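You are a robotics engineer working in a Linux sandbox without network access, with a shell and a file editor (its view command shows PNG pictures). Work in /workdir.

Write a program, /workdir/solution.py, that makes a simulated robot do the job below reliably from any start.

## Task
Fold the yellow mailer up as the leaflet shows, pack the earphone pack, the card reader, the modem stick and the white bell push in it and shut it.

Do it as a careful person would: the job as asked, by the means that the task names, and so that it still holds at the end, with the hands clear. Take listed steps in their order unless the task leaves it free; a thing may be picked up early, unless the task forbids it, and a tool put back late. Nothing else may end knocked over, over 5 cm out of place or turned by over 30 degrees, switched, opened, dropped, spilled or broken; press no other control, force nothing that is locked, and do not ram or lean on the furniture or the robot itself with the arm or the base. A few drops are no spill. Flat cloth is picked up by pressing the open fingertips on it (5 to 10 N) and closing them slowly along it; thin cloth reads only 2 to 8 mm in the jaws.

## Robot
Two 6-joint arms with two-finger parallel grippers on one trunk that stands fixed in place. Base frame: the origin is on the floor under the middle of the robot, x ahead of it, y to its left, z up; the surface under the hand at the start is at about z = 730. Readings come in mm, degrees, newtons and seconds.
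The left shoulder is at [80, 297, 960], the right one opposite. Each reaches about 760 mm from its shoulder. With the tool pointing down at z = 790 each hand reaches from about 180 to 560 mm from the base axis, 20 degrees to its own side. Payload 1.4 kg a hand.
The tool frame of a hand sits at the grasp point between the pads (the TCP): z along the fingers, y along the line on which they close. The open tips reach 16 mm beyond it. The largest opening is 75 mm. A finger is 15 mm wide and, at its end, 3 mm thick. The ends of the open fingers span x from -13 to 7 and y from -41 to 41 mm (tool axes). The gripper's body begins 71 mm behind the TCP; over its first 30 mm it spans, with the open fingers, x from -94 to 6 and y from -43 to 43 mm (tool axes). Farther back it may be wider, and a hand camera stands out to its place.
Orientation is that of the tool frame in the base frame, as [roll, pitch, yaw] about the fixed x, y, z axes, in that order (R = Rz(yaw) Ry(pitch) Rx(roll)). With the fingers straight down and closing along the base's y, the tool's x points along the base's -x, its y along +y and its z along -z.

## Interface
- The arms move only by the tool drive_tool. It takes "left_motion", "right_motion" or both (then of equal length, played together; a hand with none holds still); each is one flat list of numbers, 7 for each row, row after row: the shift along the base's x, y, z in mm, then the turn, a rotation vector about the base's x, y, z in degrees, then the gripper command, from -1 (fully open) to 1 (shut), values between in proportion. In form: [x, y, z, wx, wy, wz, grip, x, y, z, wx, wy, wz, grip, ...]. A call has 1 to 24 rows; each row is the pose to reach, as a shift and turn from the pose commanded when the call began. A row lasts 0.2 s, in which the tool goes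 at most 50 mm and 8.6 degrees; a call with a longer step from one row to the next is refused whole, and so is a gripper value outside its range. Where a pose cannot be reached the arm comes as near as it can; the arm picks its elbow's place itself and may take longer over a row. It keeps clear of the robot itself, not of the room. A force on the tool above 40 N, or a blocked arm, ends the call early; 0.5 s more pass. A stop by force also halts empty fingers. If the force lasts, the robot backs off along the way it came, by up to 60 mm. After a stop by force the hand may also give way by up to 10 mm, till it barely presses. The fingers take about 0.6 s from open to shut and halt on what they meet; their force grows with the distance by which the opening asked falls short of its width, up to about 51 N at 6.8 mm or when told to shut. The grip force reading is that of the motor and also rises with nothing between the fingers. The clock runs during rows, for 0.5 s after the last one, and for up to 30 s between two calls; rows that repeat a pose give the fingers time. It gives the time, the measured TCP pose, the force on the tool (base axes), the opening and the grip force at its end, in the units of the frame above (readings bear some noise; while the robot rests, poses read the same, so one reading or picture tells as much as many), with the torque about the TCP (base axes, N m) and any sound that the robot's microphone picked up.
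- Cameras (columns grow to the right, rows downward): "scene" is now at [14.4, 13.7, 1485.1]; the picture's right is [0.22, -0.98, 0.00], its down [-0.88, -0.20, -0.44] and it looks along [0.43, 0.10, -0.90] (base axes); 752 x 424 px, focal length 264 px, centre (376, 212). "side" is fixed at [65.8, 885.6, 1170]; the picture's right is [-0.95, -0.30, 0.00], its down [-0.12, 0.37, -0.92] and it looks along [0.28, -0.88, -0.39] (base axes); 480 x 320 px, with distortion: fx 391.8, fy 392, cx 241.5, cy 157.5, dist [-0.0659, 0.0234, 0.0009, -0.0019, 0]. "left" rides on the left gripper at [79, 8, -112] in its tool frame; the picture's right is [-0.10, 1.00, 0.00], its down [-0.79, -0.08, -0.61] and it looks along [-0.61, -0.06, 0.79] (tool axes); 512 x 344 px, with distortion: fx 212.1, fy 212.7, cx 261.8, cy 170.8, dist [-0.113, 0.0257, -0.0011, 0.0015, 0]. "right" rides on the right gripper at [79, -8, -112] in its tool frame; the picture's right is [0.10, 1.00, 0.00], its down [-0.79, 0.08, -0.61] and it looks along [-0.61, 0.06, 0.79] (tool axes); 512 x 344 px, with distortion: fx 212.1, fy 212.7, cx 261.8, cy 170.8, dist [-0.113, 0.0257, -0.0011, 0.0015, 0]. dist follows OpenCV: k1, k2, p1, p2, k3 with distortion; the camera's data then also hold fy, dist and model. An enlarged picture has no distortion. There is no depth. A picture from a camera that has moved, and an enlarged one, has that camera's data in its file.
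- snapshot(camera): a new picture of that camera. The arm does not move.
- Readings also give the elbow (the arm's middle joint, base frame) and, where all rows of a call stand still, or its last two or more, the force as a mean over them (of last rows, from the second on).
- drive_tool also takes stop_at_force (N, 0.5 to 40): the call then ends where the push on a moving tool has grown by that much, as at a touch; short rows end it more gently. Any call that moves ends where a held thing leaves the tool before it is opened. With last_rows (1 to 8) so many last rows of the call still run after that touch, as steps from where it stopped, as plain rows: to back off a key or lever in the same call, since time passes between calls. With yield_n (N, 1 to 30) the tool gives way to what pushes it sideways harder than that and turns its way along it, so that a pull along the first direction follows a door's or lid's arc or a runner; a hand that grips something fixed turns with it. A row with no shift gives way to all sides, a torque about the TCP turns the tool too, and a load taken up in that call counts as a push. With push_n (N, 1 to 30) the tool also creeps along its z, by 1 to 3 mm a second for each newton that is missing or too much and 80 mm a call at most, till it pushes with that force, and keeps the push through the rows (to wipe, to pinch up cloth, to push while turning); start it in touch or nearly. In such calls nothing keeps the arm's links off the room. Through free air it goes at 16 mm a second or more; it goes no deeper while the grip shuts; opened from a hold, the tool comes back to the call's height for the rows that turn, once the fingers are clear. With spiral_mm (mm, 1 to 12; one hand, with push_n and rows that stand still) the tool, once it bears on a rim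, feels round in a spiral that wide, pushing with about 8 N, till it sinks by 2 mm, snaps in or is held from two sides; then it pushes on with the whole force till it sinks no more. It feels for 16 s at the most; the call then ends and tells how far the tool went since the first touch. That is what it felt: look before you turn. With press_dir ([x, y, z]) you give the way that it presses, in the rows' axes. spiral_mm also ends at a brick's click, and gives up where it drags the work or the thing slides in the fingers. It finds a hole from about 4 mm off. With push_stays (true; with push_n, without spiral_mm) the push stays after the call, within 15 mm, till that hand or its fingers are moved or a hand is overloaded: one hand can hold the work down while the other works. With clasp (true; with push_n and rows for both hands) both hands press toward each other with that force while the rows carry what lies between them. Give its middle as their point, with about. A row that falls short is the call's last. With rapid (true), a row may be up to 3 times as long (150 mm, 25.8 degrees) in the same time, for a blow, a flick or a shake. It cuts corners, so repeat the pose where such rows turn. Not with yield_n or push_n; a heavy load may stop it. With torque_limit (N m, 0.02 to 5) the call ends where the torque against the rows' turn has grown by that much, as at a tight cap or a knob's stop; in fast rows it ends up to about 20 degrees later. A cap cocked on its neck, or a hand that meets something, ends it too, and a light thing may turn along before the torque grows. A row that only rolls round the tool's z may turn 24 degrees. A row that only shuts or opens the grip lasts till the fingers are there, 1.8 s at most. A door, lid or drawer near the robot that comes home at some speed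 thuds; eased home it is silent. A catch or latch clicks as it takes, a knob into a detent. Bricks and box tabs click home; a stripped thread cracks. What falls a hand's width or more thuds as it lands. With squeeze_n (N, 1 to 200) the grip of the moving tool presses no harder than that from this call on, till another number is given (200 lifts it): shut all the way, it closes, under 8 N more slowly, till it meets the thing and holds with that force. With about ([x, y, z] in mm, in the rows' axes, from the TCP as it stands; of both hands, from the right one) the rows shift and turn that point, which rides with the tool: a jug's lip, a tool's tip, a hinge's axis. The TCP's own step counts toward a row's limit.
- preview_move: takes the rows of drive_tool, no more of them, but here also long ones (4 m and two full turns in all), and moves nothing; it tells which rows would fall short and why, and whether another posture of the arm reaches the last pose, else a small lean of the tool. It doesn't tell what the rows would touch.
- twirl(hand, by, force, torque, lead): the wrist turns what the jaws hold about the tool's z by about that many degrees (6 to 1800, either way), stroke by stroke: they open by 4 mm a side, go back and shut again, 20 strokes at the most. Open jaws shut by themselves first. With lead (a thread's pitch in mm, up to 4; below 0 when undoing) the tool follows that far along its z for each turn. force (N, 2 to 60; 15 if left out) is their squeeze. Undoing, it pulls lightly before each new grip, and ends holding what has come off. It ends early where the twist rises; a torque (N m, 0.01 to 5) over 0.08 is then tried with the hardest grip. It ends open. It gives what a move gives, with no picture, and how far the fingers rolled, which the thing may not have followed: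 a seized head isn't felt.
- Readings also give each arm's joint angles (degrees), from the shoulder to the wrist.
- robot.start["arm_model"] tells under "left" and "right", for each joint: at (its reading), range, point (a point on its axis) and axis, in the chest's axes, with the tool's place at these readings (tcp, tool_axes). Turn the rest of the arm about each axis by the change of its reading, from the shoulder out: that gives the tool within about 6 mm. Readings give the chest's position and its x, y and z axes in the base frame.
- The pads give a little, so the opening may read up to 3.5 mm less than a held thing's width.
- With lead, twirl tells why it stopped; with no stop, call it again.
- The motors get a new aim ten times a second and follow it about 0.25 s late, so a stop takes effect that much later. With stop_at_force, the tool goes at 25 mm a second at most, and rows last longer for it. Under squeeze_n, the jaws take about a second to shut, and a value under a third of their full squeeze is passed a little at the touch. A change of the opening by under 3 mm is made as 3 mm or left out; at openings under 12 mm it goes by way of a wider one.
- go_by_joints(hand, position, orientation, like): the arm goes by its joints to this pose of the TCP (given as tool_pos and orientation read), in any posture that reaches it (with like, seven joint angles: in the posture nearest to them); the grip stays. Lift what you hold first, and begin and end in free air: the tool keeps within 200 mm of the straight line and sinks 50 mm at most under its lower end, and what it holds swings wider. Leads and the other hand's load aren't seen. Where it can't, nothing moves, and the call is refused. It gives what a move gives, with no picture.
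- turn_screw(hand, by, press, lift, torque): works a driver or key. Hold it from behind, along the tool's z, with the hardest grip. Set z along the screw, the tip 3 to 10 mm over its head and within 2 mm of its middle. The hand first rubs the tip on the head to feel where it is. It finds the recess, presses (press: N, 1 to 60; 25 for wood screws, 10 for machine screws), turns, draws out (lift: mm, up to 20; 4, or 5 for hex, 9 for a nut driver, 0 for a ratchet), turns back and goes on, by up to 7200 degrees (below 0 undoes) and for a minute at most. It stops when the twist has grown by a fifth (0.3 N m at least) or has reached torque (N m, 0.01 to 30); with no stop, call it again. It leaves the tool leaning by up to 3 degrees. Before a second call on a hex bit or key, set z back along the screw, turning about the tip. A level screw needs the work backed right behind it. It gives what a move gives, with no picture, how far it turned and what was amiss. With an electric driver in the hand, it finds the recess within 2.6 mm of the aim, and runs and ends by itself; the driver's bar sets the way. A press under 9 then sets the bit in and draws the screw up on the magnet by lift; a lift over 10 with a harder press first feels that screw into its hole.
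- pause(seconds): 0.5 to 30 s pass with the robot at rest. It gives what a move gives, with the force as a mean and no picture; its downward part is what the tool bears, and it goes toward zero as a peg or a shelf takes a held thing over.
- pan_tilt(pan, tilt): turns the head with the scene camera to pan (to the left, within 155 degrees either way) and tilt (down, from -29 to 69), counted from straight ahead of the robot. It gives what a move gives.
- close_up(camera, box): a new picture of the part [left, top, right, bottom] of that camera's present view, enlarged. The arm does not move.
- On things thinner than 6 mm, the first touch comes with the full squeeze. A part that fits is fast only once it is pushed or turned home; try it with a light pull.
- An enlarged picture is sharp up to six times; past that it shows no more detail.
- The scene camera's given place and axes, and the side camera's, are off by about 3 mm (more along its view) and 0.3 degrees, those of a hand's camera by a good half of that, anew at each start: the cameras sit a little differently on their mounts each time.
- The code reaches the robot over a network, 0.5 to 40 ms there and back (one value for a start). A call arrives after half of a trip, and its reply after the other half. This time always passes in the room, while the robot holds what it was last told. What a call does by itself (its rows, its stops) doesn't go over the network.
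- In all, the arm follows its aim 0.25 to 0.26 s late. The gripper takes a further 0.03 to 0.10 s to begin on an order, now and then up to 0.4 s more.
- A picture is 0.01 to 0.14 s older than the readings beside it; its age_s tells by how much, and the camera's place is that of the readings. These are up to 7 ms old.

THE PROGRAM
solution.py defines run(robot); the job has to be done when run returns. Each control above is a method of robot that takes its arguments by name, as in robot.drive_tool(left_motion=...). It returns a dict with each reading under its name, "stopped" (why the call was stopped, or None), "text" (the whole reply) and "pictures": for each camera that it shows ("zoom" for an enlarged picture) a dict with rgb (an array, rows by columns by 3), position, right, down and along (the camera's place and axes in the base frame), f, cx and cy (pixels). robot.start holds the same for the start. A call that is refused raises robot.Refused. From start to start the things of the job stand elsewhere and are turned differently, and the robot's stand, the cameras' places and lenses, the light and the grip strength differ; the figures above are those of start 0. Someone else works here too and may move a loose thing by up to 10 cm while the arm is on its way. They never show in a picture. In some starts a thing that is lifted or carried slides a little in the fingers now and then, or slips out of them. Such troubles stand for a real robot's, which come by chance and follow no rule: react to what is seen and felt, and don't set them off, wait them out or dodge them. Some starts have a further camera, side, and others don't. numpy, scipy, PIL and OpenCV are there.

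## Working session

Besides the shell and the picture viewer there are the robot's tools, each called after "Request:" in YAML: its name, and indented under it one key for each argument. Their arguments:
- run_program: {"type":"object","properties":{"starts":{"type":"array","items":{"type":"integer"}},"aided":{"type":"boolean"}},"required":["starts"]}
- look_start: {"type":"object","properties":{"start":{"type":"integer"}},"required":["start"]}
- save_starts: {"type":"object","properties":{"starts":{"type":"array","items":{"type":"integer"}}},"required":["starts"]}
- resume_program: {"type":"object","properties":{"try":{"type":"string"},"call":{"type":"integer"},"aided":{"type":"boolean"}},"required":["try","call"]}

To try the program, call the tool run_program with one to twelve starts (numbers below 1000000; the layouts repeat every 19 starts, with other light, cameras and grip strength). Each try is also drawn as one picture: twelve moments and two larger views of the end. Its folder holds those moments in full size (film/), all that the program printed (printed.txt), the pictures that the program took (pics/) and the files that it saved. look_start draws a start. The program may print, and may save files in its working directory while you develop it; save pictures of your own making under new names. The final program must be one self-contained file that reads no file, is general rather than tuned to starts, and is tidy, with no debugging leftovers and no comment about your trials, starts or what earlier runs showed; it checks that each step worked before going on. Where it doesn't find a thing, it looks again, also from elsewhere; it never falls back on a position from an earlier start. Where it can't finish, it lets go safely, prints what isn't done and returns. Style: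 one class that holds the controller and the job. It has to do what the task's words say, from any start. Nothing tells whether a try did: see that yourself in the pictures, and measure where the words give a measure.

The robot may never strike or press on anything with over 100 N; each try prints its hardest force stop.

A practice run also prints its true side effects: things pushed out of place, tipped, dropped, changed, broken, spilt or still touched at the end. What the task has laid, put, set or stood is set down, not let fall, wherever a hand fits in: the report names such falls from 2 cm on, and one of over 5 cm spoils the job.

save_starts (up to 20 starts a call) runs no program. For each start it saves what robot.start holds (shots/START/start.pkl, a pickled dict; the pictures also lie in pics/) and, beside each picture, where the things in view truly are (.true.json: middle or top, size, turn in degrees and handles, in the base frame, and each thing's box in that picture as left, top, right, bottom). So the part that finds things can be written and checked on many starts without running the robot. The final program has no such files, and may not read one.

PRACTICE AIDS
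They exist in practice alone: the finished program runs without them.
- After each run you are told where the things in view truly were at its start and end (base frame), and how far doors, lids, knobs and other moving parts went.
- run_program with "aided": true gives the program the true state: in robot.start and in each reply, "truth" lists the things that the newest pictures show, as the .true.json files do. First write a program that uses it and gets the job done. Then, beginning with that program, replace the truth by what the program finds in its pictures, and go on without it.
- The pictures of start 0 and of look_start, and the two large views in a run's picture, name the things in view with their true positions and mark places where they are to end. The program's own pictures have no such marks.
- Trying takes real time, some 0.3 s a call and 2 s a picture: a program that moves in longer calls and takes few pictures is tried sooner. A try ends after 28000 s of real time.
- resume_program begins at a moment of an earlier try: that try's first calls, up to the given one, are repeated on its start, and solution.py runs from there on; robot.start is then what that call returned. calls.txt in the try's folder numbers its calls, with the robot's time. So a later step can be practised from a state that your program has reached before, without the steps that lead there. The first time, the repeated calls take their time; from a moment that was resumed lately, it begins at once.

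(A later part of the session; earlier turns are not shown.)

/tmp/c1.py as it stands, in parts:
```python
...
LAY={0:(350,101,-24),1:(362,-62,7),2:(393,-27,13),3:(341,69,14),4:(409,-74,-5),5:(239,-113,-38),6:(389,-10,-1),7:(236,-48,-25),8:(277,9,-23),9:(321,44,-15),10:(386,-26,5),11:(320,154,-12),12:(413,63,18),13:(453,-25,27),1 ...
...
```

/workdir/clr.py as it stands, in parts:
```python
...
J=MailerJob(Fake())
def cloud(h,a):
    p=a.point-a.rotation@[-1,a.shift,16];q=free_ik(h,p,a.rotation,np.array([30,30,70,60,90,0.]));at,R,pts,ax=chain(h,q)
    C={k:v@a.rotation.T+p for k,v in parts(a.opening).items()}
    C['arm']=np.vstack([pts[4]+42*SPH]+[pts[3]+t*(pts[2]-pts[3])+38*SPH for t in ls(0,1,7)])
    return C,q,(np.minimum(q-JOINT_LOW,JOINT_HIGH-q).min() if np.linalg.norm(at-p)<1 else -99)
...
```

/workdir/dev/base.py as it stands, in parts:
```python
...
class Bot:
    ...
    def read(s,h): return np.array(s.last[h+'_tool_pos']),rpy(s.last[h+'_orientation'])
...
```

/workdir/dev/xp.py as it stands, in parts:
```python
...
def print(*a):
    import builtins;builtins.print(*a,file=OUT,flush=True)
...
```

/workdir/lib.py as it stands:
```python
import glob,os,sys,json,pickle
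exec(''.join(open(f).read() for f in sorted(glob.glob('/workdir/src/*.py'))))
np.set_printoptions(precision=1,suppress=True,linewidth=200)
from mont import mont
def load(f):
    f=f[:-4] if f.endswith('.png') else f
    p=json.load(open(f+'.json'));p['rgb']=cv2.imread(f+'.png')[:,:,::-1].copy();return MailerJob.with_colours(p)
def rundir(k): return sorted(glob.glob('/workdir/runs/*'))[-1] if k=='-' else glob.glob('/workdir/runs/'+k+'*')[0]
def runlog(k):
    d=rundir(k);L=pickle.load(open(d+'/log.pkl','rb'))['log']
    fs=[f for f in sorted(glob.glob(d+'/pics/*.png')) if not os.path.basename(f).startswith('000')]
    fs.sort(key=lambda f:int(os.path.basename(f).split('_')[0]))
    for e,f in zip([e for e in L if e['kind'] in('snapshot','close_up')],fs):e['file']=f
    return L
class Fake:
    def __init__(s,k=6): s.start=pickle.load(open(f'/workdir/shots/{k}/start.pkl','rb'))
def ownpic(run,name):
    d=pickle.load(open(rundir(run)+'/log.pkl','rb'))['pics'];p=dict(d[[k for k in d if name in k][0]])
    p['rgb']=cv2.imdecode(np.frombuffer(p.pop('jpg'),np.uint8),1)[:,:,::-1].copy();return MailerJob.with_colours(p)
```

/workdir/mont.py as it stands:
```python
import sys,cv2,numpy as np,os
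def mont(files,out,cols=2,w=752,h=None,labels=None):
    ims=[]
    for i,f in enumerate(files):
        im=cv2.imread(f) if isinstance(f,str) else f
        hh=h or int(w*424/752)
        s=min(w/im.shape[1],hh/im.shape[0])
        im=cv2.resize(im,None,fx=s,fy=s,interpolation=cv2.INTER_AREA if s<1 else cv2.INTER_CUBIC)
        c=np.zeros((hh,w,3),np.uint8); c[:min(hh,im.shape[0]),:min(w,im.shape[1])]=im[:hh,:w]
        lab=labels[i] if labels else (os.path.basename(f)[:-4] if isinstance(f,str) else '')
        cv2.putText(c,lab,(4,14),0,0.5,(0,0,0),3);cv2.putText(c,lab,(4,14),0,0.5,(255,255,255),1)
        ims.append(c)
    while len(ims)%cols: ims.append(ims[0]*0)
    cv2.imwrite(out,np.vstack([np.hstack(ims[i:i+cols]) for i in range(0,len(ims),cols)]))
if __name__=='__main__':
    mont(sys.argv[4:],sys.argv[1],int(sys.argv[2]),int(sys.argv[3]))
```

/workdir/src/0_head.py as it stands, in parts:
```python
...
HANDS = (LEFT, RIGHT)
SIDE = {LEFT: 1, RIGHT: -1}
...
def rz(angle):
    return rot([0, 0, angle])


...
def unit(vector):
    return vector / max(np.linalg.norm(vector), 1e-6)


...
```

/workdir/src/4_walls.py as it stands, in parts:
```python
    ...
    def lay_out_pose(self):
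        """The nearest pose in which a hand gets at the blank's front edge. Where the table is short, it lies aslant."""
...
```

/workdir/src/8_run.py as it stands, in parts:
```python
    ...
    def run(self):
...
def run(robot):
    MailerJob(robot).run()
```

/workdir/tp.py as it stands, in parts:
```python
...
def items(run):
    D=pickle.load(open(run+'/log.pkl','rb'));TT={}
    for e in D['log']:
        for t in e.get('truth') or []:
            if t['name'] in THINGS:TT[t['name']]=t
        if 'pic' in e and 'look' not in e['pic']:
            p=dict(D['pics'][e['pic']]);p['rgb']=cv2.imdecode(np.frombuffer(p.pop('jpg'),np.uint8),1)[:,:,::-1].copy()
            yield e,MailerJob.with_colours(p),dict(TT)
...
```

```bash
cd /workdir && cat src/6_pack.py
```

```text
    # ------------------------------------------------------------------ finding the four things

    def plan_view(self, name, around=None):
        """A camera's view from above: which cells are hidden, and which show bare table, the mailer or a thing's colour."""
        picture = self.enlarged(corners_of(around._replace(yaw=0, size=(260, 400, 0)))) if around else self.trued(name)
        seen, camera = self.from_above(picture, 'smooth', *PLAN, PLAN_HEIGHT) + 4, picture['position']
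        far = np.hypot(PLAN[0][:, None] - camera[0], PLAN[1] - camera[1]) > 200 + camera[2] - TABLE
        hidden = np.uint8(far | np.isnan(seen[..., 0]))
        if name == 'scene':
            cv2.fillConvexPoly(hidden, on_plan(camera, OWN_BODY), 1, shift=4)
            for hand in HANDS:
                at, turn, points, _ = chain(hand, self.read_joints(hand))
                parts = [np.vstack([end + LINK @ turn.T for end in points[i:i + 2]]) for i in (1, 2, 3)] + [at + GRIPPER @ turn.T]
                for part in parts:
                    cv2.fillConvexPoly(hidden, on_plan(camera, part), 1, shift=4)
        seen[hidden > 0] = np.nan
        red, green, blue = np.moveaxis(seen, 2, 0)
        red, green, blue = colours = np.moveaxis(seen / np.median(seen[(blue > 1.06 * red) & (green > 45)], 0), 2, 0)
        table = (np.abs(red / blue - 1) < 0.15) & (green > 0.55) & (green < 1.6)
        lit, share = (cv2.GaussianBlur(np.float32(np.where(table, layer, 0)), (0, 0), 10) + 0.01 for layer in (green, 1))
        red, green, blue = colours * share / lit
        mailer = (blue < 0.55 * green) & (red < 2.1 * green) & (green > 0.45)
        return {'camera': camera, 'hidden': cv2.dilate(hidden, np.ones((3, 3))) > 0, 'mailer': mailer,
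                'bare': (green > 0.68) & (green < 1.3) & (red > 0.8 * blue) & (red < 1.25 * blue),
                'pale': np.nan_to_num(np.clip((red - 1) / 0.35, 0, 1)) * (blue > 0.7 * green),
                'earphone pack': (red < 0.82 * green) & (blue > 0.55 * green) & (green > 0.25),
                'card reader': red > 2.1 * green,
                'modem stick': np.maximum(red, green) < 0.57,
                'white bell push': (green > 1.28) & (blue > 1.1)}

    @staticmethod
    def spot(plan, name, least=0.5):
        """The patch of a thing's colour that has its outline, lying flat or on its side; None if there is none."""
        size, half, found = THINGS[name].size, 32, []
        closed = cv2.morphologyEx(plan[name].astype(np.uint8), cv2.MORPH_CLOSE, np.ones((5, 5)))
        cv2.drawContours(closed, cv2.findContours(closed, cv2.RETR_EXTERNAL, cv2.CHAIN_APPROX_SIMPLE)[0], -1, 1, -1)
        for outline in cv2.findContours(cv2.morphologyEx(closed, cv2.MORPH_OPEN, np.ones((3, 3))), cv2.RETR_LIST, cv2.CHAIN_APPROX_NONE)[0]:
            hull = cv2.convexHull(outline)
            if not 0.35 < cv2.contourArea(hull) * CELL ** 2 / size[0] / size[1] < 2.2 or plan['hidden'][outline[..., 1], outline[..., 0]].any():
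                continue
            middle = np.clip((hull.min(0) + hull.max(0))[0] // 2, half + 8, np.array(closed.shape[::-1]) - half - 9)
            window = tuple(slice(at - half - 8, at + half + 9) for at in middle[::-1])
            patch = cv2.fillConvexPoly(np.zeros_like(closed), hull, 1)[window]
            around = cv2.dilate(patch, np.ones((27, 27))) > cv2.dilate(patch, np.ones((7, 7)))
            alone = np.mean((plan['bare'] | plan['mailer'])[window][around & ~plan['hidden'][window]])
            seen = np.float32(np.maximum(1 - 0.7 * cv2.distanceTransform(1 - patch, cv2.DIST_L2, 5), 1.3 * plan['pale'][window] - 1))
            x, y = PLAN[0][middle[1]], PLAN[1][middle[0]]
            for yaw, (lying, odds) in itertools.product(range(0, 180, 3), ((size, 1), ((size[0], size[2], size[1]), 0.85))):
                corners = corners_of(Sighting(0, x, y, yaw, lying))
                lit = corners[1::2] if name == 'white bell push' else corners
                shape = np.zeros((2 * half + 1,) * 2, np.float32)
                cv2.fillConvexPoly(shape, on_plan(plan['camera'], lit) - np.int32(16 * (middle - half)), 1, shift=4)
                template = 2 * shape - cv2.dilate(shape, np.ones((9, 9)))
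                _, match, _, (column, row) = cv2.minMaxLoc(cv2.matchTemplate(seen, template, cv2.TM_CCORR))
                score = odds * np.sqrt(alone) * match / np.abs(template).sum()
                found.append(Sighting(score, x + (row - 8) * CELL, y + (column - 8) * CELL, yaw, lying))
        return max((thing for thing in found if thing.score > least), default=None)

    def sightings(self, plan):
        """The things that a view shows. What lies within a better sighting is only a mark on that thing."""
        seen = {name: thing for name in THINGS if (thing := self.spot(plan, name))}
        return {name: thing for name, thing in seen.items()
                if not any(other.score > thing.score + 0.1 and np.hypot(other.x - thing.x, other.y - thing.y) < 34 for other in seen.values())}

    def find(self, name):
        """Look for a thing where it was last, then all over the table from the head and, place after place, from the hands.

        Only a thing that was put into the box may be out of sight.
        """
        last = self.things.get(name)
        for lookout in (None, ((300, 430, 150), (-90, 0, -20)), ((540, 400, 170), (-90, 0, -20)), ((310, 230, 170), (-60, 0, 0))):
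            if lookout:
                self.move({hand: self.aim(hand, *lookout, FULL, pose=np.zeros(3)) for hand in HANDS}, speed=2, wait=1)
            for view in [('scene', last)] * bool(last and not lookout) + [('scene',), (LEFT,), (RIGHT,)]:
                seen = self.sightings(self.plan_view(*view))
                self.things.update(seen)
                if name in seen:
                    if lookout:
                        self.park(*HANDS)
                    return seen[name]
        self.park(*HANDS)
        if name not in self.laid_in:
            raise Unfinished(f'the {name} was not found')
        return last

    # ------------------------------------------------------------------ moving and packing them

    def in_box(self, thing):
        """A thing's corners in the mailer's frame."""
        return (corners_of(thing) - [self.pose[0], self.pose[1], TABLE]) @ rz(self.pose[2])

    def boxed(self, thing):
        return self.side_stands(LEFT) and np.all(np.abs(self.in_box(thing).mean(0)[:2]) < (60, 90))

    def obstacles(self, name):
        """Points on the mailer, on the other things, on the robot's front and where the leaflet may stand."""
        points = [corners_of(thing._replace(size=thing.size * np.array([part, 1, 1])))
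                  for other, thing in self.things.items() if other != name for part in (1, 0.35)]
        for panel, (turn, shift) in panel_frames(self.pose, self.angles).items():
            edge = rim(PANELS[panel].outline, 12)[:, :2]
            points.append(np.vstack([edge, (edge + edge.mean(0)) / 2]) @ turn[:, :2].T + shift)
        for y in range(-440, 441, 20):
            points.append([(170, y, 800), (170, y, 840), (170, y, 880)]
                          + [(self.room + 25 + height / 5, y, TABLE + height) for height in range(10, 250, 30)])
        points = np.vstack(points)
        return points[points[:, 2] > TABLE + 2 * CARD]

    def grip_on(self, hand, thing, angles, opening):
        point = thing.x, thing.y * SIDE[hand], 3 + CARD * self.boxed(thing)
        return self.standing_on(self.aim(hand, point, angles, opening, pose=np.zeros(3)))

    def reaches(self, hand, aim):
        tip = np.array([-1, aim.shift, 16])
        joints = inverse(hand, aim.point, aim.rotation, tip, JOINT_HOME)
        at, turn = chain(hand, joints)[:2]
        spare = np.minimum(joints - JOINT_LOW, JOINT_HIGH - joints).min()
        if np.linalg.norm(at + turn @ tip - aim.point) + np.linalg.norm(rotvec(turn @ aim.rotation.T)) > 1 or spare < 2:
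            return False
        error, (place, rotation) = arm_errors(hand, joints) @ self.arm[hand], self.ordered[hand]
        row = [*(at - error[:3] - 4 * X - place), *rotvec(rot(-error[3:]) @ turn @ rotation.T), 1 - 2 * aim.opening / FULL]
        return 'fall short' not in self.call('preview_move', **{hand + '_motion': [float(value) for value in row]})['text']

    def best_grip(self, hand, name):
        """The hand's angles and opening for a grip across a thing that is in reach and clear of all else."""
        thing, points, grips = self.things[name], self.obstacles(name), []
        for turn, skew, tilt, lean, play in itertools.product((0, 180), (0, 20, -20), (0, 14, -14), (12, 0, 27, -12, -24, 42), (30, 12)):
            angles = (SIDE[hand] * thing.yaw + turn + skew + 175) % 360 - 175, tilt, lean
            opening = min(THINGS[name].size[1] + play + 0.4 * abs(skew), FULL)
            cramped = max(0, 15 - clearance(self.grip_on(hand, thing, angles, opening), points))
            awkward = abs(angles[0] + 45) / 100 + abs(skew) / 9 + abs(tilt) / 4 + abs(lean - THINGS[name].lean) / 13
            grips.append((cramped + awkward - play / 8, angles, opening))
        for _, angles, opening in sorted(grips):
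            aim = self.grip_on(hand, thing, angles, opening)
            if angles[0] < 125 and self.reaches(hand, aim) and self.reaches(hand, self.backed_off(aim, 70)):
                return angles, opening
        raise Unfinished(f'the {name} is out of reach')

    def beside_mailer(self, hand, yaw, opening):
        return self.aim(hand, (370, 330, 130), (yaw, 0, 10), opening, pose=np.zeros(3))

    def holds_thing(self, hand):
        return self.aims[hand].opening == 0 and self.now[hand + '_opening'] > 10

    def come_over(self, hand, name):
        """Come over a thing and see from there where it is now. Returns the hand's angles and opening for the grip."""
        yaw = 0
        for _ in range(4):
            planned, (angles, opening) = self.things[name], self.best_grip(hand, name)
            over = self.backed_off(self.grip_on(hand, planned, angles, opening), 70)
            self.move({hand: [self.beside_mailer(hand, (yaw + angles[0]) / 2, opening), self.backed_off(over, 45)]}, speed=2)
            self.move({hand: over}, wait=1)
            thing = planned if self.boxed(planned) else self.spot(self.plan_view(hand), name, 0.35)
            self.note('seen', name, planned, thing, angles, opening)
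            if not thing:
                break
            self.things[name], turn = thing, (thing.yaw - planned.yaw + 90) % 180 - 90
            yaw = angles[0] + SIDE[hand] * turn
            if np.hypot(thing.x - planned.x, thing.y - planned.y) < 22 and abs(turn) < 20:
                return (yaw, *angles[1:]), opening
        raise Unfinished(f'the {name} is not under the hand')

    def take(self, hand, name):
        angles, opening = self.come_over(hand, name)
        thing = self.things[name]
        wide, shut = (self.grip_on(hand, thing, angles, width) for width in (opening, thing.size[1]))
        self.move({hand: self.backed_off(wide, thing.size[2] + 12)})
        self.settle(hand, within=2)
        force = self.aims[hand].force
        self.move({hand: wide._replace(force=force)}, speed=0.4)
        self.move({hand: shut._replace(opening=0, force=force)}, wait=7, squeeze_n=12)
        self.st(hand, 'gripped')
        if not self.holds_thing(hand):
            raise Unfinished(f'the fingers closed beside the {name}')
        return angles

    def set_down(self, hand, way, over, down):
        """Lift the held thing, carry it over its place, lower it until it lies there and let go."""
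        self.carrying = True
        self.move({hand: self.backed_off(self.aims[hand], max(100 - self.tip(hand)[2], 5))})
        self.move({hand: [way, over._replace(opening=0)]}, speed=1.5)
        self.move({hand: self.backed_off(down, 26)._replace(opening=0)}, speed=0.8)
        self.settle(hand, within=2)
        self.move({hand: down._replace(opening=0, force=self.aims[hand].force - Z)}, speed=0.3, wait=1)
        self.st(hand, 'put', -1)
        self.carrying = False
        width = self.now[hand + '_opening']
        free = self.aims[hand]._replace(opening=width + 10, shift=np.sign(down.shift) * (width / 2 + 3))
        self.move({hand: free}, wait=4)
        self.move({hand: [self.backed_off(free, 25)._replace(force=free.force), over._replace(opening=free.opening)]}, squeeze_n=200)
        self.move({hand: way._replace(opening=FULL)}, speed=2)

    def transfer(self, name, pose, place, tilt):
        """Pick a thing up and set it down crosswise, with the foot of its near side at a place in the frame of a pose."""
        hand = LEFT if self.things[name].y > 0 else RIGHT
        yaw, _, lean = self.take(hand, name)
        taken, way = self.aims[hand], self.beside_mailer(hand, (yaw - 90) / 2, 0)
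        point = np.multiply(place, [1, SIDE[hand], 1]) + np.clip(self.tip(hand)[2], 3, 9) * Z
        lean = np.clip(lean, THINGS[name].lean - 3, THINGS[name].lean + 6) if point[1] > -30 else THINGS[name].lean
        down = self.aim(hand, point, (-90, tilt, lean), self.now[hand + '_opening'], -1, pose=pose)
        try:
            self.set_down(hand, way, self.backed_off(down, 108), down)
        except Unfinished:
            for _ in range(2):
                if self.holds_thing(hand):
                    with contextlib.suppress(Unfinished):
                        self.set_down(hand, way, self.backed_off(taken, 100), taken)
            raise
        x, y, _ = down.point + rz(pose[2]) @ X * self.things[name].size[1] / 2
        self.things[name] = self.things[name]._replace(x=x, y=y, yaw=pose[2] + 90)

    def clear_table(self):
        """Set aside the things that lie where the blank or the hands will have to go."""
        def off_zone(x, y):
            return -cv2.pointPolygonTest(zone, (float(x), float(y)), True)

        def set_aside():
            thing, bare = self.things[name], cv2.blur(np.float32(self.plan_view('scene')['bare']), (50, 40))
            spots = [(np.hypot(x - thing.x, y - thing.y) + 1500 * (1 - bare[np.searchsorted(PLAN[0], x), np.searchsorted(PLAN[1], y)])
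                      + sum(10 * max(0, 125 - np.hypot(x - other.x, y - other.y)) for other in self.things.values() if other != thing), x, y)
                     for x in range(300, 561, 20) for y in np.sign(thing.y) * np.arange(240, 461, 20) if off_zone(x, y) > 68]
            if not spots:
                raise Unfinished('there is no free place on the table')
            self.transfer(name, (*min(spots)[1:], 0), (-thing.size[1] / 2, 0, 0), 0)

        edge = blank_rim(20)[:, :2]
        swept = [edge @ rz(yaw)[:2, :2].T + (x, y) for x, y, yaw in (self.pose, self.lay_out_pose(), self.swing_pose())]
        zone = cv2.convexHull(np.float32(np.vstack(swept + [WORK_POSE[:2] + [(x, y) for x in (-50, 100) for y in (-280, 280)]])))
        for name in THINGS:
            self.find(name)
        for name in sorted(THINGS, key=lambda name: -abs(self.things[name].y)):
            self.until(lambda: off_zone(*self.find(name)[1:3]) > 45, set_aside, f'setting the {name} aside', 4)

    def pack_thing(self, name):
        def step():
            self.place_box(SHUTTING_POSE)
            self.transfer(name, self.pose, (*thing.place, CARD), thing.tilt - max(self.angles['lid'], 4))
            self.laid_in.add(name)

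        def packed():
            if not self.boxed(self.find(name)):
                self.laid_in.discard(name)
            self.note('packed', name)
            return name in self.laid_in

        thing = THINGS[name]
        try:
            self.until(packed, step, f'packing the {name}', 5)
        except Unfinished:
            if not self.boxed(self.find(name)):
                raise
            self.laid_in.add(name)

    def pack(self):
        """Pack the things one by one, and see at the end that each is still in."""
        for name in 2 * list(THINGS):
            self.pack_thing(name)
```

```bash
cd /workdir && cat sm.py l.sh rd.py clr.py; cat /tmp/c1.py; ls; ls runs | tail -30
```

```text
import sys,glob,re,os
for d in sorted(glob.glob('/workdir/runs/'+sys.argv[1]+'*')):
    o=[]
    for l in open(d+'/out.txt'):
        w=l.split()
        if len(w)<2:continue
        if w[1]=='==':o.append(f'{w[2]}@{w[0]}')
        elif w[1]=='STOP':o.append(f'\n   {w[0]} STOP '+re.sub(r'stopped in row \d+ ','',l[l.index('STOP')+5:].strip())[:70]) if 'left the tool' not in l else 0
        elif w[1]=='HEARD':o.append(f'{w[2]}@{w[0]}')
        elif w[1]=='look' and '!!' in l:o.append(f'[{w[0]} '+l[l.index('!!')+2:].strip()+']') if len(sys.argv)>2 else 0
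        elif w[1] in('UNFINISHED','end') or ': ' in l or 'Error' in l:o.append('\n   '+l.strip()[:110])
    print('#',os.path.basename(d),' '.join(o))
#!/bin/bash
# l.sh RUN FROM TO
awk -v a=$2 -v b=$3 '$1>=a && $1<=b' /workdir/runs/$1/out.txt | sed -E 's/ [a-z]+=-?[0-3]\b//g; s/\[ +/[/g; s/  +/ /g; s/, /,/g; s/([0-9])\.[0-9]?([] ])/\1\2/g' | cut -c1-${4:-150}
exec(open('lib.py').read())
L=pickle.load(open(rundir(sys.argv[1])+'/log.pkl','rb'))['log'];s=MailerJob(Fake())
ab=lambda k:''.join(w[0] for w in k.split()[:-1])+k.split()[-1][:2]
for e in L:
    if int(sys.argv[2])<=e['n']<=int(sys.argv[3]) and 'now' in e:
        s.now=e['now'];s.arm=e['arm'];s.pose=e['pose'];o='%d %s t%.0f'%(e['n'],e['kind'][:5],s.now['clock'])
        if e['kind'] in('drive_tool','pause'):
            for h in HANDS:
                if abs(s.now[h+'_tool_pos'][1])<370:o+=' %s%s F%s o%.1f'%(h[0],s.tip(h).round().astype(int),(rz(-s.pose[2])@s.now[h+'_contact_force']*[1,SIDE[h],1]).round().astype(int),s.now[h+'_opening'])
        if len(sys.argv)>4:o+=' '+str(e['pose'].round())+' '.join('%s=%.0f'%(ab(k),v) for k,v in e['angles'].items() if abs(v)>3)
        print(re.sub(' +',' ',o).replace('[ ','['))
from lib import *
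from scipy.spatial import cKDTree
def grid(xs,ys,hs): return np.array([[x,y,16-h] for x in xs for y in ys for h in hs],float)
ls=np.linspace
def parts(o):
    tip=[];root=[]
    for s in(1,-1):
        for h in range(0,63,6):
            (tip if h<=42 else root).append(grid(ls(-7-.75*h,5,2+h//12),[s*o/2,s*(o/2+3+.37*h)],[h]))
        root.append(grid(ls(-90,6,9),s*ls(o/2,o/2+28,3),[68,84]));root.append(grid([-70],s*ls(o/2,o/2+28,3),[62]));root.append(grid(ls(-90,6,9),s*ls(o/2-40,o/2,3),[76]))
    body=[grid(ls(-94,6,9),ls(-43,43,8),[87,102])]+[np.array([[-44+29*cos(a),29*sin(a),16-h] for a in range(0,360,40)]) for h in range(110,220,15)]
    return dict(tip=np.vstack(tip),root=np.vstack(root),body=np.vstack(body),cam=np.vstack([grid([64,94],[-22,0,22],[113,143]),grid(ls(-10,60,6),[0],[135])]))
SPH=np.array([[cos(a)*cos(b),sin(a)*cos(b),sin(b)] for a in range(0,360,45) for b in(-60,-20,20,60)])
def free_ik(hand, place, rotation, joints):
    """Joint angles near the given ones that bring the tool to this pose."""
    for _ in range(40):
        at, turn, points, axes = chain(hand, joints)
        miss = np.r_[place - at, 200 * np.radians(rotvec(rotation @ turn.T))]
        if np.abs(miss).max() < 0.05:
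            break
        jacobian = np.vstack([np.cross(axes, at - points).T, 200 * axes.T])
        step = np.degrees(np.linalg.solve(jacobian.T @ jacobian + 25 * np.eye(6), jacobian.T @ miss))
        joints = joints + step * min(1, 20 / np.abs(step).max())
    return joints


J=MailerJob(Fake())
def cloud(h,a):
    p=a.point-a.rotation@[-1,a.shift,16];q=free_ik(h,p,a.rotation,np.array([30,30,70,60,90,0.]));at,R,pts,ax=chain(h,q)
    C={k:v@a.rotation.T+p for k,v in parts(a.opening).items()}
    C['arm']=np.vstack([pts[4]+42*SPH]+[pts[3]+t*(pts[2]-pts[3])+38*SPH for t in ls(0,1,7)])
    return C,q,(np.minimum(q-JOINT_LOW,JOINT_HIGH-q).min() if np.linalg.norm(at-p)<1 else -99)
def dist(name,fr,P):
    R,t=fr[name];L=(P-t)@R;O=PANELS[name].outline;a=O;b=np.roll(O,-1,0);d=L[:,None,:2]-a
    u=np.clip((d*(b-a)).sum(2)/((b-a)**2).sum(1),0,1);e=np.linalg.norm(d-u[...,None]*(b-a),axis=2).min(1)*~inside(O,L[:,:2])
    return np.hypot(e,L[:,2]).min()-1.5
def check(h,a,ang,other=None,touch=(),low=True):
    C,q,m=cloud(h,a);fr=panel_frames(J.pose,ang);o={'jl':m}
    for k,P in C.items():
        for n in PANELS:
            if not(k=='tip' and any(t in n for t in touch)) and (k!='tip' or fr[n][0][2,2]<.999):o[k+'/'+n]=dist(n,fr,P)
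        if k!='tip':o[k+'/table']=P[:,2].min()-TABLE
        o[k+'/slab']=np.hypot(np.maximum(P[:,0]-165,0),np.maximum(np.abs(P[:,2]-838)-38,0)).min()-15
    if other is not None:
        D=np.vstack(list(cloud(OTHER[h],other)[0].values()));o['hands']=cKDTree(D).query(np.vstack(list(C.values())))[0].min()-20
    return o
def worst(o,n=3): return ' '.join(f'{k}={v:.0f}' for k,v in sorted(o.items(),key=lambda x:x[1])[:n])
def path(h,items,other=None,touch=()):
    o={}
    for a,ang in items:
        for k,v in check(h,a,ang,other,touch).items():o[k]=min(o.get(k,999),v)
    return o
def on(name,ang,xy,off=0):
    """point on a panel, in the mailer's frame; off>0 is beyond the outer face"""
    R,t=panel_frames([0,0,0],ang)[name];return R@[*xy,-1.5-off]+t-[0,0,TABLE]
def search(fun,opts,n=6):
    R=[(min(o.values()),x,worst(o)) for x in opts for o in [fun(x)]]
    for r in sorted(R,key=lambda r:-r[0])[:n]:print('  ',r[1],r[2])
import itertools
prod=itertools.product
import sys;sys.path.insert(0,'/workdir')
from clr import *
LAY={0:(350,101,-24),1:(362,-62,7),2:(393,-27,13),3:(341,69,14),4:(409,-74,-5),5:(239,-113,-38),6:(389,-10,-1),7:(236,-48,-25),8:(277,9,-23),9:(321,44,-15),10:(386,-26,5),11:(320,154,-12),12:(413,63,18),13:(453,-25,27),14:(384,-153,-34),15:(385,-77,7),16:(379,17,-32),17:(308,-35,0),18:(261,-26,-13)}
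if __name__=='__main__':
  for p in((453,-25,27),(470,0,0),(470,-60,10),(460,80,-20),(413,63,18)):
    J.pose=np.array(p,float);h=LEFT if p[2]>=0 else RIGHT
    print(p,worst(check(h,J.standing_on(J.aim(h,(108,25,3),(-90,12,35))),{}),2),'jl',cloud(h,J.aim(h,(108,25,3),(-90,12,35)))[1:])
  J.pose=WORK_POSE.copy()
  for x in(20,10,0):
    a=J.standing_on(J.aim(RIGHT,(x,60,3),(-90,0,35)));A=dict(back=80,lid=3,front=55)
    print('hold',x,worst(path(RIGHT,[(J.above(a,d),A) for d in(0,30,70,110)],touch=('base',))))
    for ang,r,t in((30,56,-12),(60,50,-12),(100,49,-8),(140,48,-5)):
        b=J.aim(LEFT,on_flap(wall_fold(-1,50),ang,r)[0],(-90,t,20),35,-1)
        print('  ',ang,worst(check(LEFT,b,A|dict(front=max(ang,55)),a,('front',))))
  for k,p in LAY.items():
    J.pose=np.array(p,float);J.room=595;q=J.lay_out_pose()
    if q is J.pose:continue
    o=''
    for pose in(J.pose,q):
      aa={h:J.aim(h,(136,126,1),(-105,0,10),pose=pose) for h in HANDS}
      for h in HANDS:
        c=check(h,aa[h],{},aa[OTHER[h]]);o+=' | %s jl%.0f s%.0f h%.0f'%(h[0],c['jl'],min(v for n,v in c.items() if 'slab' in n),c['hands'])
    print(k,p,q.round(),o)
cal1.py
cal2.py
clr.py
cmdat.py
d1.py
d2.py
d3.py
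dev
ed.py
final.sh
kin_check.py
l.sh
lib.py
mk.sh
mkset.py
mont.py
o.sh
old
ortho.py
pics
plate.py
pp.py
pv.py
rd.py
room.py
runs
set.pkl
shots
sm.py
solution.py
src
start0
stiff.py
summ.py
t1.py
t2.py
ti.py
tp.py
trk.py
tv.py
util.py
v
zv.py
054_start6
055_start6
056_start6
057_start6
058_start17
058_start7
059_start17
059_start4
059_start7
060_start4
061_start4
062_start4
063_start4
064_start4
065_start4
066_start4
067_start0
067_start11
067_start13
067_start15
067_start5
067_start6
068_start19
068_start20
068_start26
068_start30
068_start31
068_start32
068_start33
068_start34
```

```bash
cd /workdir && python3 sm.py 068 | cut -c1-260; grep -h STOP runs/068_start26/out.txt runs/068_start33/out.txt | grep -v "left the tool" | cut -c1-260; cat lib.py
```

```text
# 068_start19 s0@31 s1@58 slid@71 started@109 s2@147 s3@215 first@253 click,@272 second@280 click,@282 s4@297 s5@405 wings@451 flap@471 s6@487 
   487 end t=725 real=1610
# 068_start20 s0@31 
   45 setting the white bell push aside: the white bell push is not under the hand 
   60 setting the white bell push aside: the white bell push is not under the hand 
   75 setting the white bell push aside: the white bell push is not under the hand 
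   90 setting the white bell push aside: the white bell push is not under the hand 
   98 UNFINISHED setting the white bell push aside did not work 
   98 end t=85 real=108
# 068_start26 s0@31 s1@108 
   127 STOP None ["row 12 (row 12: the arm can't take that pose from this posture; 
   127 laying out the blank: a pose was out of reach 
   140 STOP None ["row 9 (row 9: the arm can't take that pose from this posture; s 
   140 laying out the blank: a pose was out of reach 
   153 STOP None ["row 8 (row 8: the arm can't take that pose from this posture; s 
   153 laying out the blank: a pose was out of reach 
   166 STOP None ["row 9 (row 9: the arm can't take that pose from this posture; s 
   166 laying out the blank: a pose was out of reach 
   179 STOP None ['row 12 (row 12: the arm is stretched; short by 2.0 mm and 1.0 d 
   179 laying out the blank: a pose was out of reach 
   187 starting the walls: laying out the blank did not work 
   198 STOP None ['row 11 (row 11: the arm is stretched; short by 2.0 mm and 0.0 d 
   198 laying out the blank: a pose was out of reach 
   211 STOP None ['row 7 (row 7: the arm is stretched; short by 4.0 mm and 0.0 deg 
   211 laying out the blank: a pose was out of reach 
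   224 STOP None ['row 8 (row 8: the arm is stretched; short by 1.0 mm and 0.0 deg 
   224 laying out the blank: a pose was out of reach 
   237 STOP None ['row 12 (row 12: the arm is stretched; short by 1.0 mm and 0.0 d 
   237 laying out the blank: a pose was out of reach 
   250 STOP None ['row 7 (row 7: the arm is stretched; short by 0.0 mm and 0.0 deg 
   250 laying out the blank: a pose was out of reach slid@258 
   273 starting the walls: the fingers closed beside the card slid@280 started@317 
   368 UNFINISHED creasing the back wall did not work 
   368 end t=532 real=934
# 068_start30 s0@31 
   67 setting the earphone pack aside: the earphone pack is not under the hand 
   80 setting the earphone pack aside: the earphone pack is not under the hand 
   93 setting the earphone pack aside: the earphone pack is not under the hand 
   100 UNFINISHED setting the earphone pack aside did not work 
   100 end t=86 real=114
# 068_start31 s0@31 s1@65 slid@65 started@105 
   157 UNFINISHED creasing the back wall did not work 
   157 end t=223 real=421
# 068_start32 s0@31 s1@39 slid@39 started@77 s2@112 s3@180 
   199 rolling the side walls: the left side wall is not between the jaws first@245 click,@269 second@273 first@324 click,@334 second@340 s4@351 s5@455 wings@525 flap@546 s6@562 
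   562 end t=871 real=2107
# 068_start33 s0@31 s1@88 
   92 STOP None ['row 8 (row 8: the arm is stretched; short by 2.0 mm and 0.0 deg 
   92 laying out the blank: a pose was out of reach 
   105 STOP None ['row 9 (row 9: the arm is stretched; short by 2.0 mm and 0.0 deg 
   105 laying out the blank: a pose was out of reach 
   118 STOP None ['row 11 (row 11: the arm is stretched; short by 0.0 mm and 0.0 d 
   118 laying out the blank: a pose was out of reach slid@136 
   148 starting the walls: the edge slipped off the finger slid@155 
   167 starting the walls: the edge slipped off the finger slid@174 started@213 s2@250 s3@318 
   337 rolling the side walls: the left side wall is not between the jaws first@381 click,@400 second@408 click,@416 s4@429 s5@539 wings@634 flap@675 s6@691 
   691 end t=1036 real=2437
# 068_start34 s0@31 
   44 setting the white bell push aside: the white bell push is not under the hand 
   57 setting the white bell push aside: the white bell push is not under the hand 
   70 setting the white bell push aside: the white bell push is not under the hand 
   83 setting the white bell push aside: the white bell push is not under the hand 
   90 UNFINISHED setting the white bell push aside did not work 
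   90 end t=74 real=95
127 STOP None ["row 12 (row 12: the arm can't take that pose from this posture; short by 1.0 mm and 0.0 degrees)"]
140 STOP None ["row 9 (row 9: the arm can't take that pose from this posture; short by 1.0 mm and 0.0 degrees)"]
153 STOP None ["row 8 (row 8: the arm can't take that pose from this posture; short by 1.0 mm and 0.0 degrees)"]
166 STOP None ["row 9 (row 9: the arm can't take that pose from this posture; short by 2.0 mm and 0.0 degrees)"]
179 STOP None ['row 12 (row 12: the arm is stretched; short by 2.0 mm and 1.0 degrees)']
198 STOP None ['row 11 (row 11: the arm is stretched; short by 2.0 mm and 0.0 degrees)']
211 STOP None ['row 7 (row 7: the arm is stretched; short by 4.0 mm and 0.0 degrees)']
224 STOP None ['row 8 (row 8: the arm is stretched; short by 1.0 mm and 0.0 degrees)']
237 STOP None ['row 12 (row 12: the arm is stretched; short by 1.0 mm and 0.0 degrees)']
250 STOP None ['row 7 (row 7: the arm is stretched; short by 0.0 mm and 0.0 degrees)']
92 STOP None ['row 8 (row 8: the arm is stretched; short by 2.0 mm and 0.0 degrees)']
105 STOP None ['row 9 (row 9: the arm is stretched; short by 2.0 mm and 0.0 degrees)']
118 STOP None ['row 11 (row 11: the arm is stretched; short by 0.0 mm and 0.0 degrees)']
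import glob,os,sys,json,pickle
exec(''.join(open(f).read() for f in sorted(glob.glob('/workdir/src/*.py'))))
np.set_printoptions(precision=1,suppress=True,linewidth=200)
from mont import mont
def load(f):
    f=f[:-4] if f.endswith('.png') else f
    p=json.load(open(f+'.json'));p['rgb']=cv2.imread(f+'.png')[:,:,::-1].copy();return MailerJob.with_colours(p)
def rundir(k): return sorted(glob.glob('/workdir/runs/*'))[-1] if k=='-' else glob.glob('/workdir/runs/'+k+'*')[0]
def runlog(k):
    d=rundir(k);L=pickle.load(open(d+'/log.pkl','rb'))['log']
    fs=[f for f in sorted(glob.glob(d+'/pics/*.png')) if not os.path.basename(f).startswith('000')]
    fs.sort(key=lambda f:int(os.path.basename(f).split('_')[0]))
    for e,f in zip([e for e in L if e['kind'] in('snapshot','close_up')],fs):e['file']=f
    return L
class Fake:
    def __init__(s,k=6): s.start=pickle.load(open(f'/workdir/shots/{k}/start.pkl','rb'))
def ownpic(run,name):
    d=pickle.load(open(rundir(run)+'/log.pkl','rb'))['pics'];p=dict(d[[k for k in d if name in k][0]])
    p['rgb']=cv2.imdecode(np.frombuffer(p.pop('jpg'),np.uint8),1)[:,:,::-1].copy();return MailerJob.with_colours(p)
```

```bash
cd /workdir && cat > /tmp/c9.py <<'E'
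exec(open('/tmp/c1.py').read().split("if __name__")[0])
import pickle
for run,ns in(('068_start26',(126,127,140,153,179,198,211,250)),('068_start33',(91,92,105,118))):
    L=pickle.load(open(rundir(run)+'/log.pkl','rb'))['log']
    for e in L:
        if e['n'] in ns and 'now' in e:print(run[-2:],e['n'],e['pose'].round(),[np.delete(e['now'][h+'_joint angles'],2).round().astype(int) for h in HANDS])
def slide_aims(start,pose,lean=5):
    def spot(hand, part):
        x, y, yaw = start + part * (pose - start)
        return (rz(yaw) @ [135, 126 * SIDE[hand], 0] + [x, y, 1]) * [1, SIDE[hand], 1]
    def aim(hand, part, drag=0):
        way = unit(spot(hand, part + 0.1) - spot(hand, part))
        yaw = max(SIDE[hand] * (start + part * (pose - start))[2] - 105, -112)
        tilt = 12 * unit(spot(hand, 1) - spot(hand, 0))[0]
        return J.aim(hand, spot(hand, part) + 2 * drag * way, (yaw, tilt, lean), force=drag * way - 4 * Z, pose=np.zeros(3))
    return {h:[aim(h,p,5) for p in(0,1)] for h in HANDS}
for k,p in LAY.items():
    J.pose=np.array(p,float);J.room=595;q=J.lay_out_pose()
    if q is J.pose:continue
    A=slide_aims(J.pose,q);o=''
    for h in HANDS:
        for a in A[h]:o+=' | %s %s e%d'%(h[0],a.point[:2].round().astype(int),cloud(h,a)[1][2])
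    print(k,p,q.round(),o)
E
python3 /tmp/c9.py
```

```text
26 126 [296. -73. -31.] [array([ 40,  82,  23,  71,  81, -70]), array([ 18,  26, 135,   9,  92, -59])]
26 127 [296. -73. -31.] [array([ 40,  88,  11,  65,  81, -71]), array([ 20,  26, 136,   8,  94, -52])]
26 140 [299. -68. -34.] [array([ 40,  85,  16,  64,  81, -71]), array([ 20,  27, 133,  12,  93, -51])]
26 153 [302. -62. -36.] [array([ 40,  88,  12,  64,  80, -71]), array([ 11,  39, 111,  38,  80, -56])]
26 179 [302. -65. -35.] [array([ 40,  88,  12,  62,  81, -71]), array([ 14,  37, 114,  33,  82, -51])]
26 198 [308. -65. -35.] [array([ 40,  88,  13,  62,  80, -71]), array([ 22,  26, 136,   6,  98, -46])]
26 211 [315. -58. -39.] [array([ 40,  87,  12,  63,  80, -71]), array([ 11,  38, 113,  36,  80, -54])]
26 250 [321. -63. -39.] [array([ 39,  87,  14,  61,  81, -72]), array([ 15,  35, 117,  30,  83, -52])]
33 91 [ 383. -151.  -34.] [array([ 42,  87,  20,  41,  83, -72]), array([ -1,  43, 102,  38,  86, -69])]
33 92 [ 383. -151.  -34.] [array([ 40,  88,  17,  46,  82, -74]), array([  4,  43, 102,  38,  87, -65])]
33 105 [ 380. -139.  -36.] [array([ 39,  87,  18,  48,  82, -74]), array([  6,  42, 104,  36,  87, -61])]
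33 118 [ 377. -128.  -38.] [array([ 39,  86,  18,  51,  82, -75]), array([  8,  41, 106,  35,  87, -56])]
0 (350, 101, -24) [350.  60. -25.]  | l [525 151] e62 | l [526 107] e51 | r [421 -79] e86 | r [ 419 -121] e94
3 (341, 69, 14) [348.  60.  27.]  | l [432 228] e118 | l [401 235] e125 | r [509 -13] e16 | r [531  18] e6
5 (239, -113, -38) [325. -60. -43.]  | l [432 -93] e7 | l [519 -56] e0 | r [ 276 -290] e136 | r [ 346 -238] e117
7 (236, -48, -25) [325. -48. -43.]  | l [420   5] e44 | l [518 -53] e0 | r [ 314 -224] e122 | r [ 348 -233] e114
8 (277, 9, -23) [325.   9. -43.]  | l [458  66] e55 | l [516   1] e11 | r [ 348 -169] e127 | r [ 328 -177] e129
9 (321, 44, -15) [339.  44. -34.]  | l [490 123] e59 | l [526  64] e26 | r [ 411 -119] e109 | r [ 371 -139] e117
11 (320, 154, -12) [338.  60. -35.]  | l [482 240] e86 | l [522  76] e31 | r [423  -7] e75 | r [ 372 -130] e111
14 (384, -153, -34) [384. -60. -34.]  | l [ 566 -114] e-4 | l [566 -21] e5 | r [ 425 -323] e107 | r [ 425 -230] e104
17 (308, -35, 0) [330. -35.  40.]  | l [437  99] e102 | l [343 149] e124 | r [ 450 -154] e81 | r [516 -35] e22
18 (261, -26, -13) [325. -26. -43.]  | l [429  60] e66 | l [515 -34] e5 | r [ 361 -189] e128 | r [ 328 -211] e134
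```

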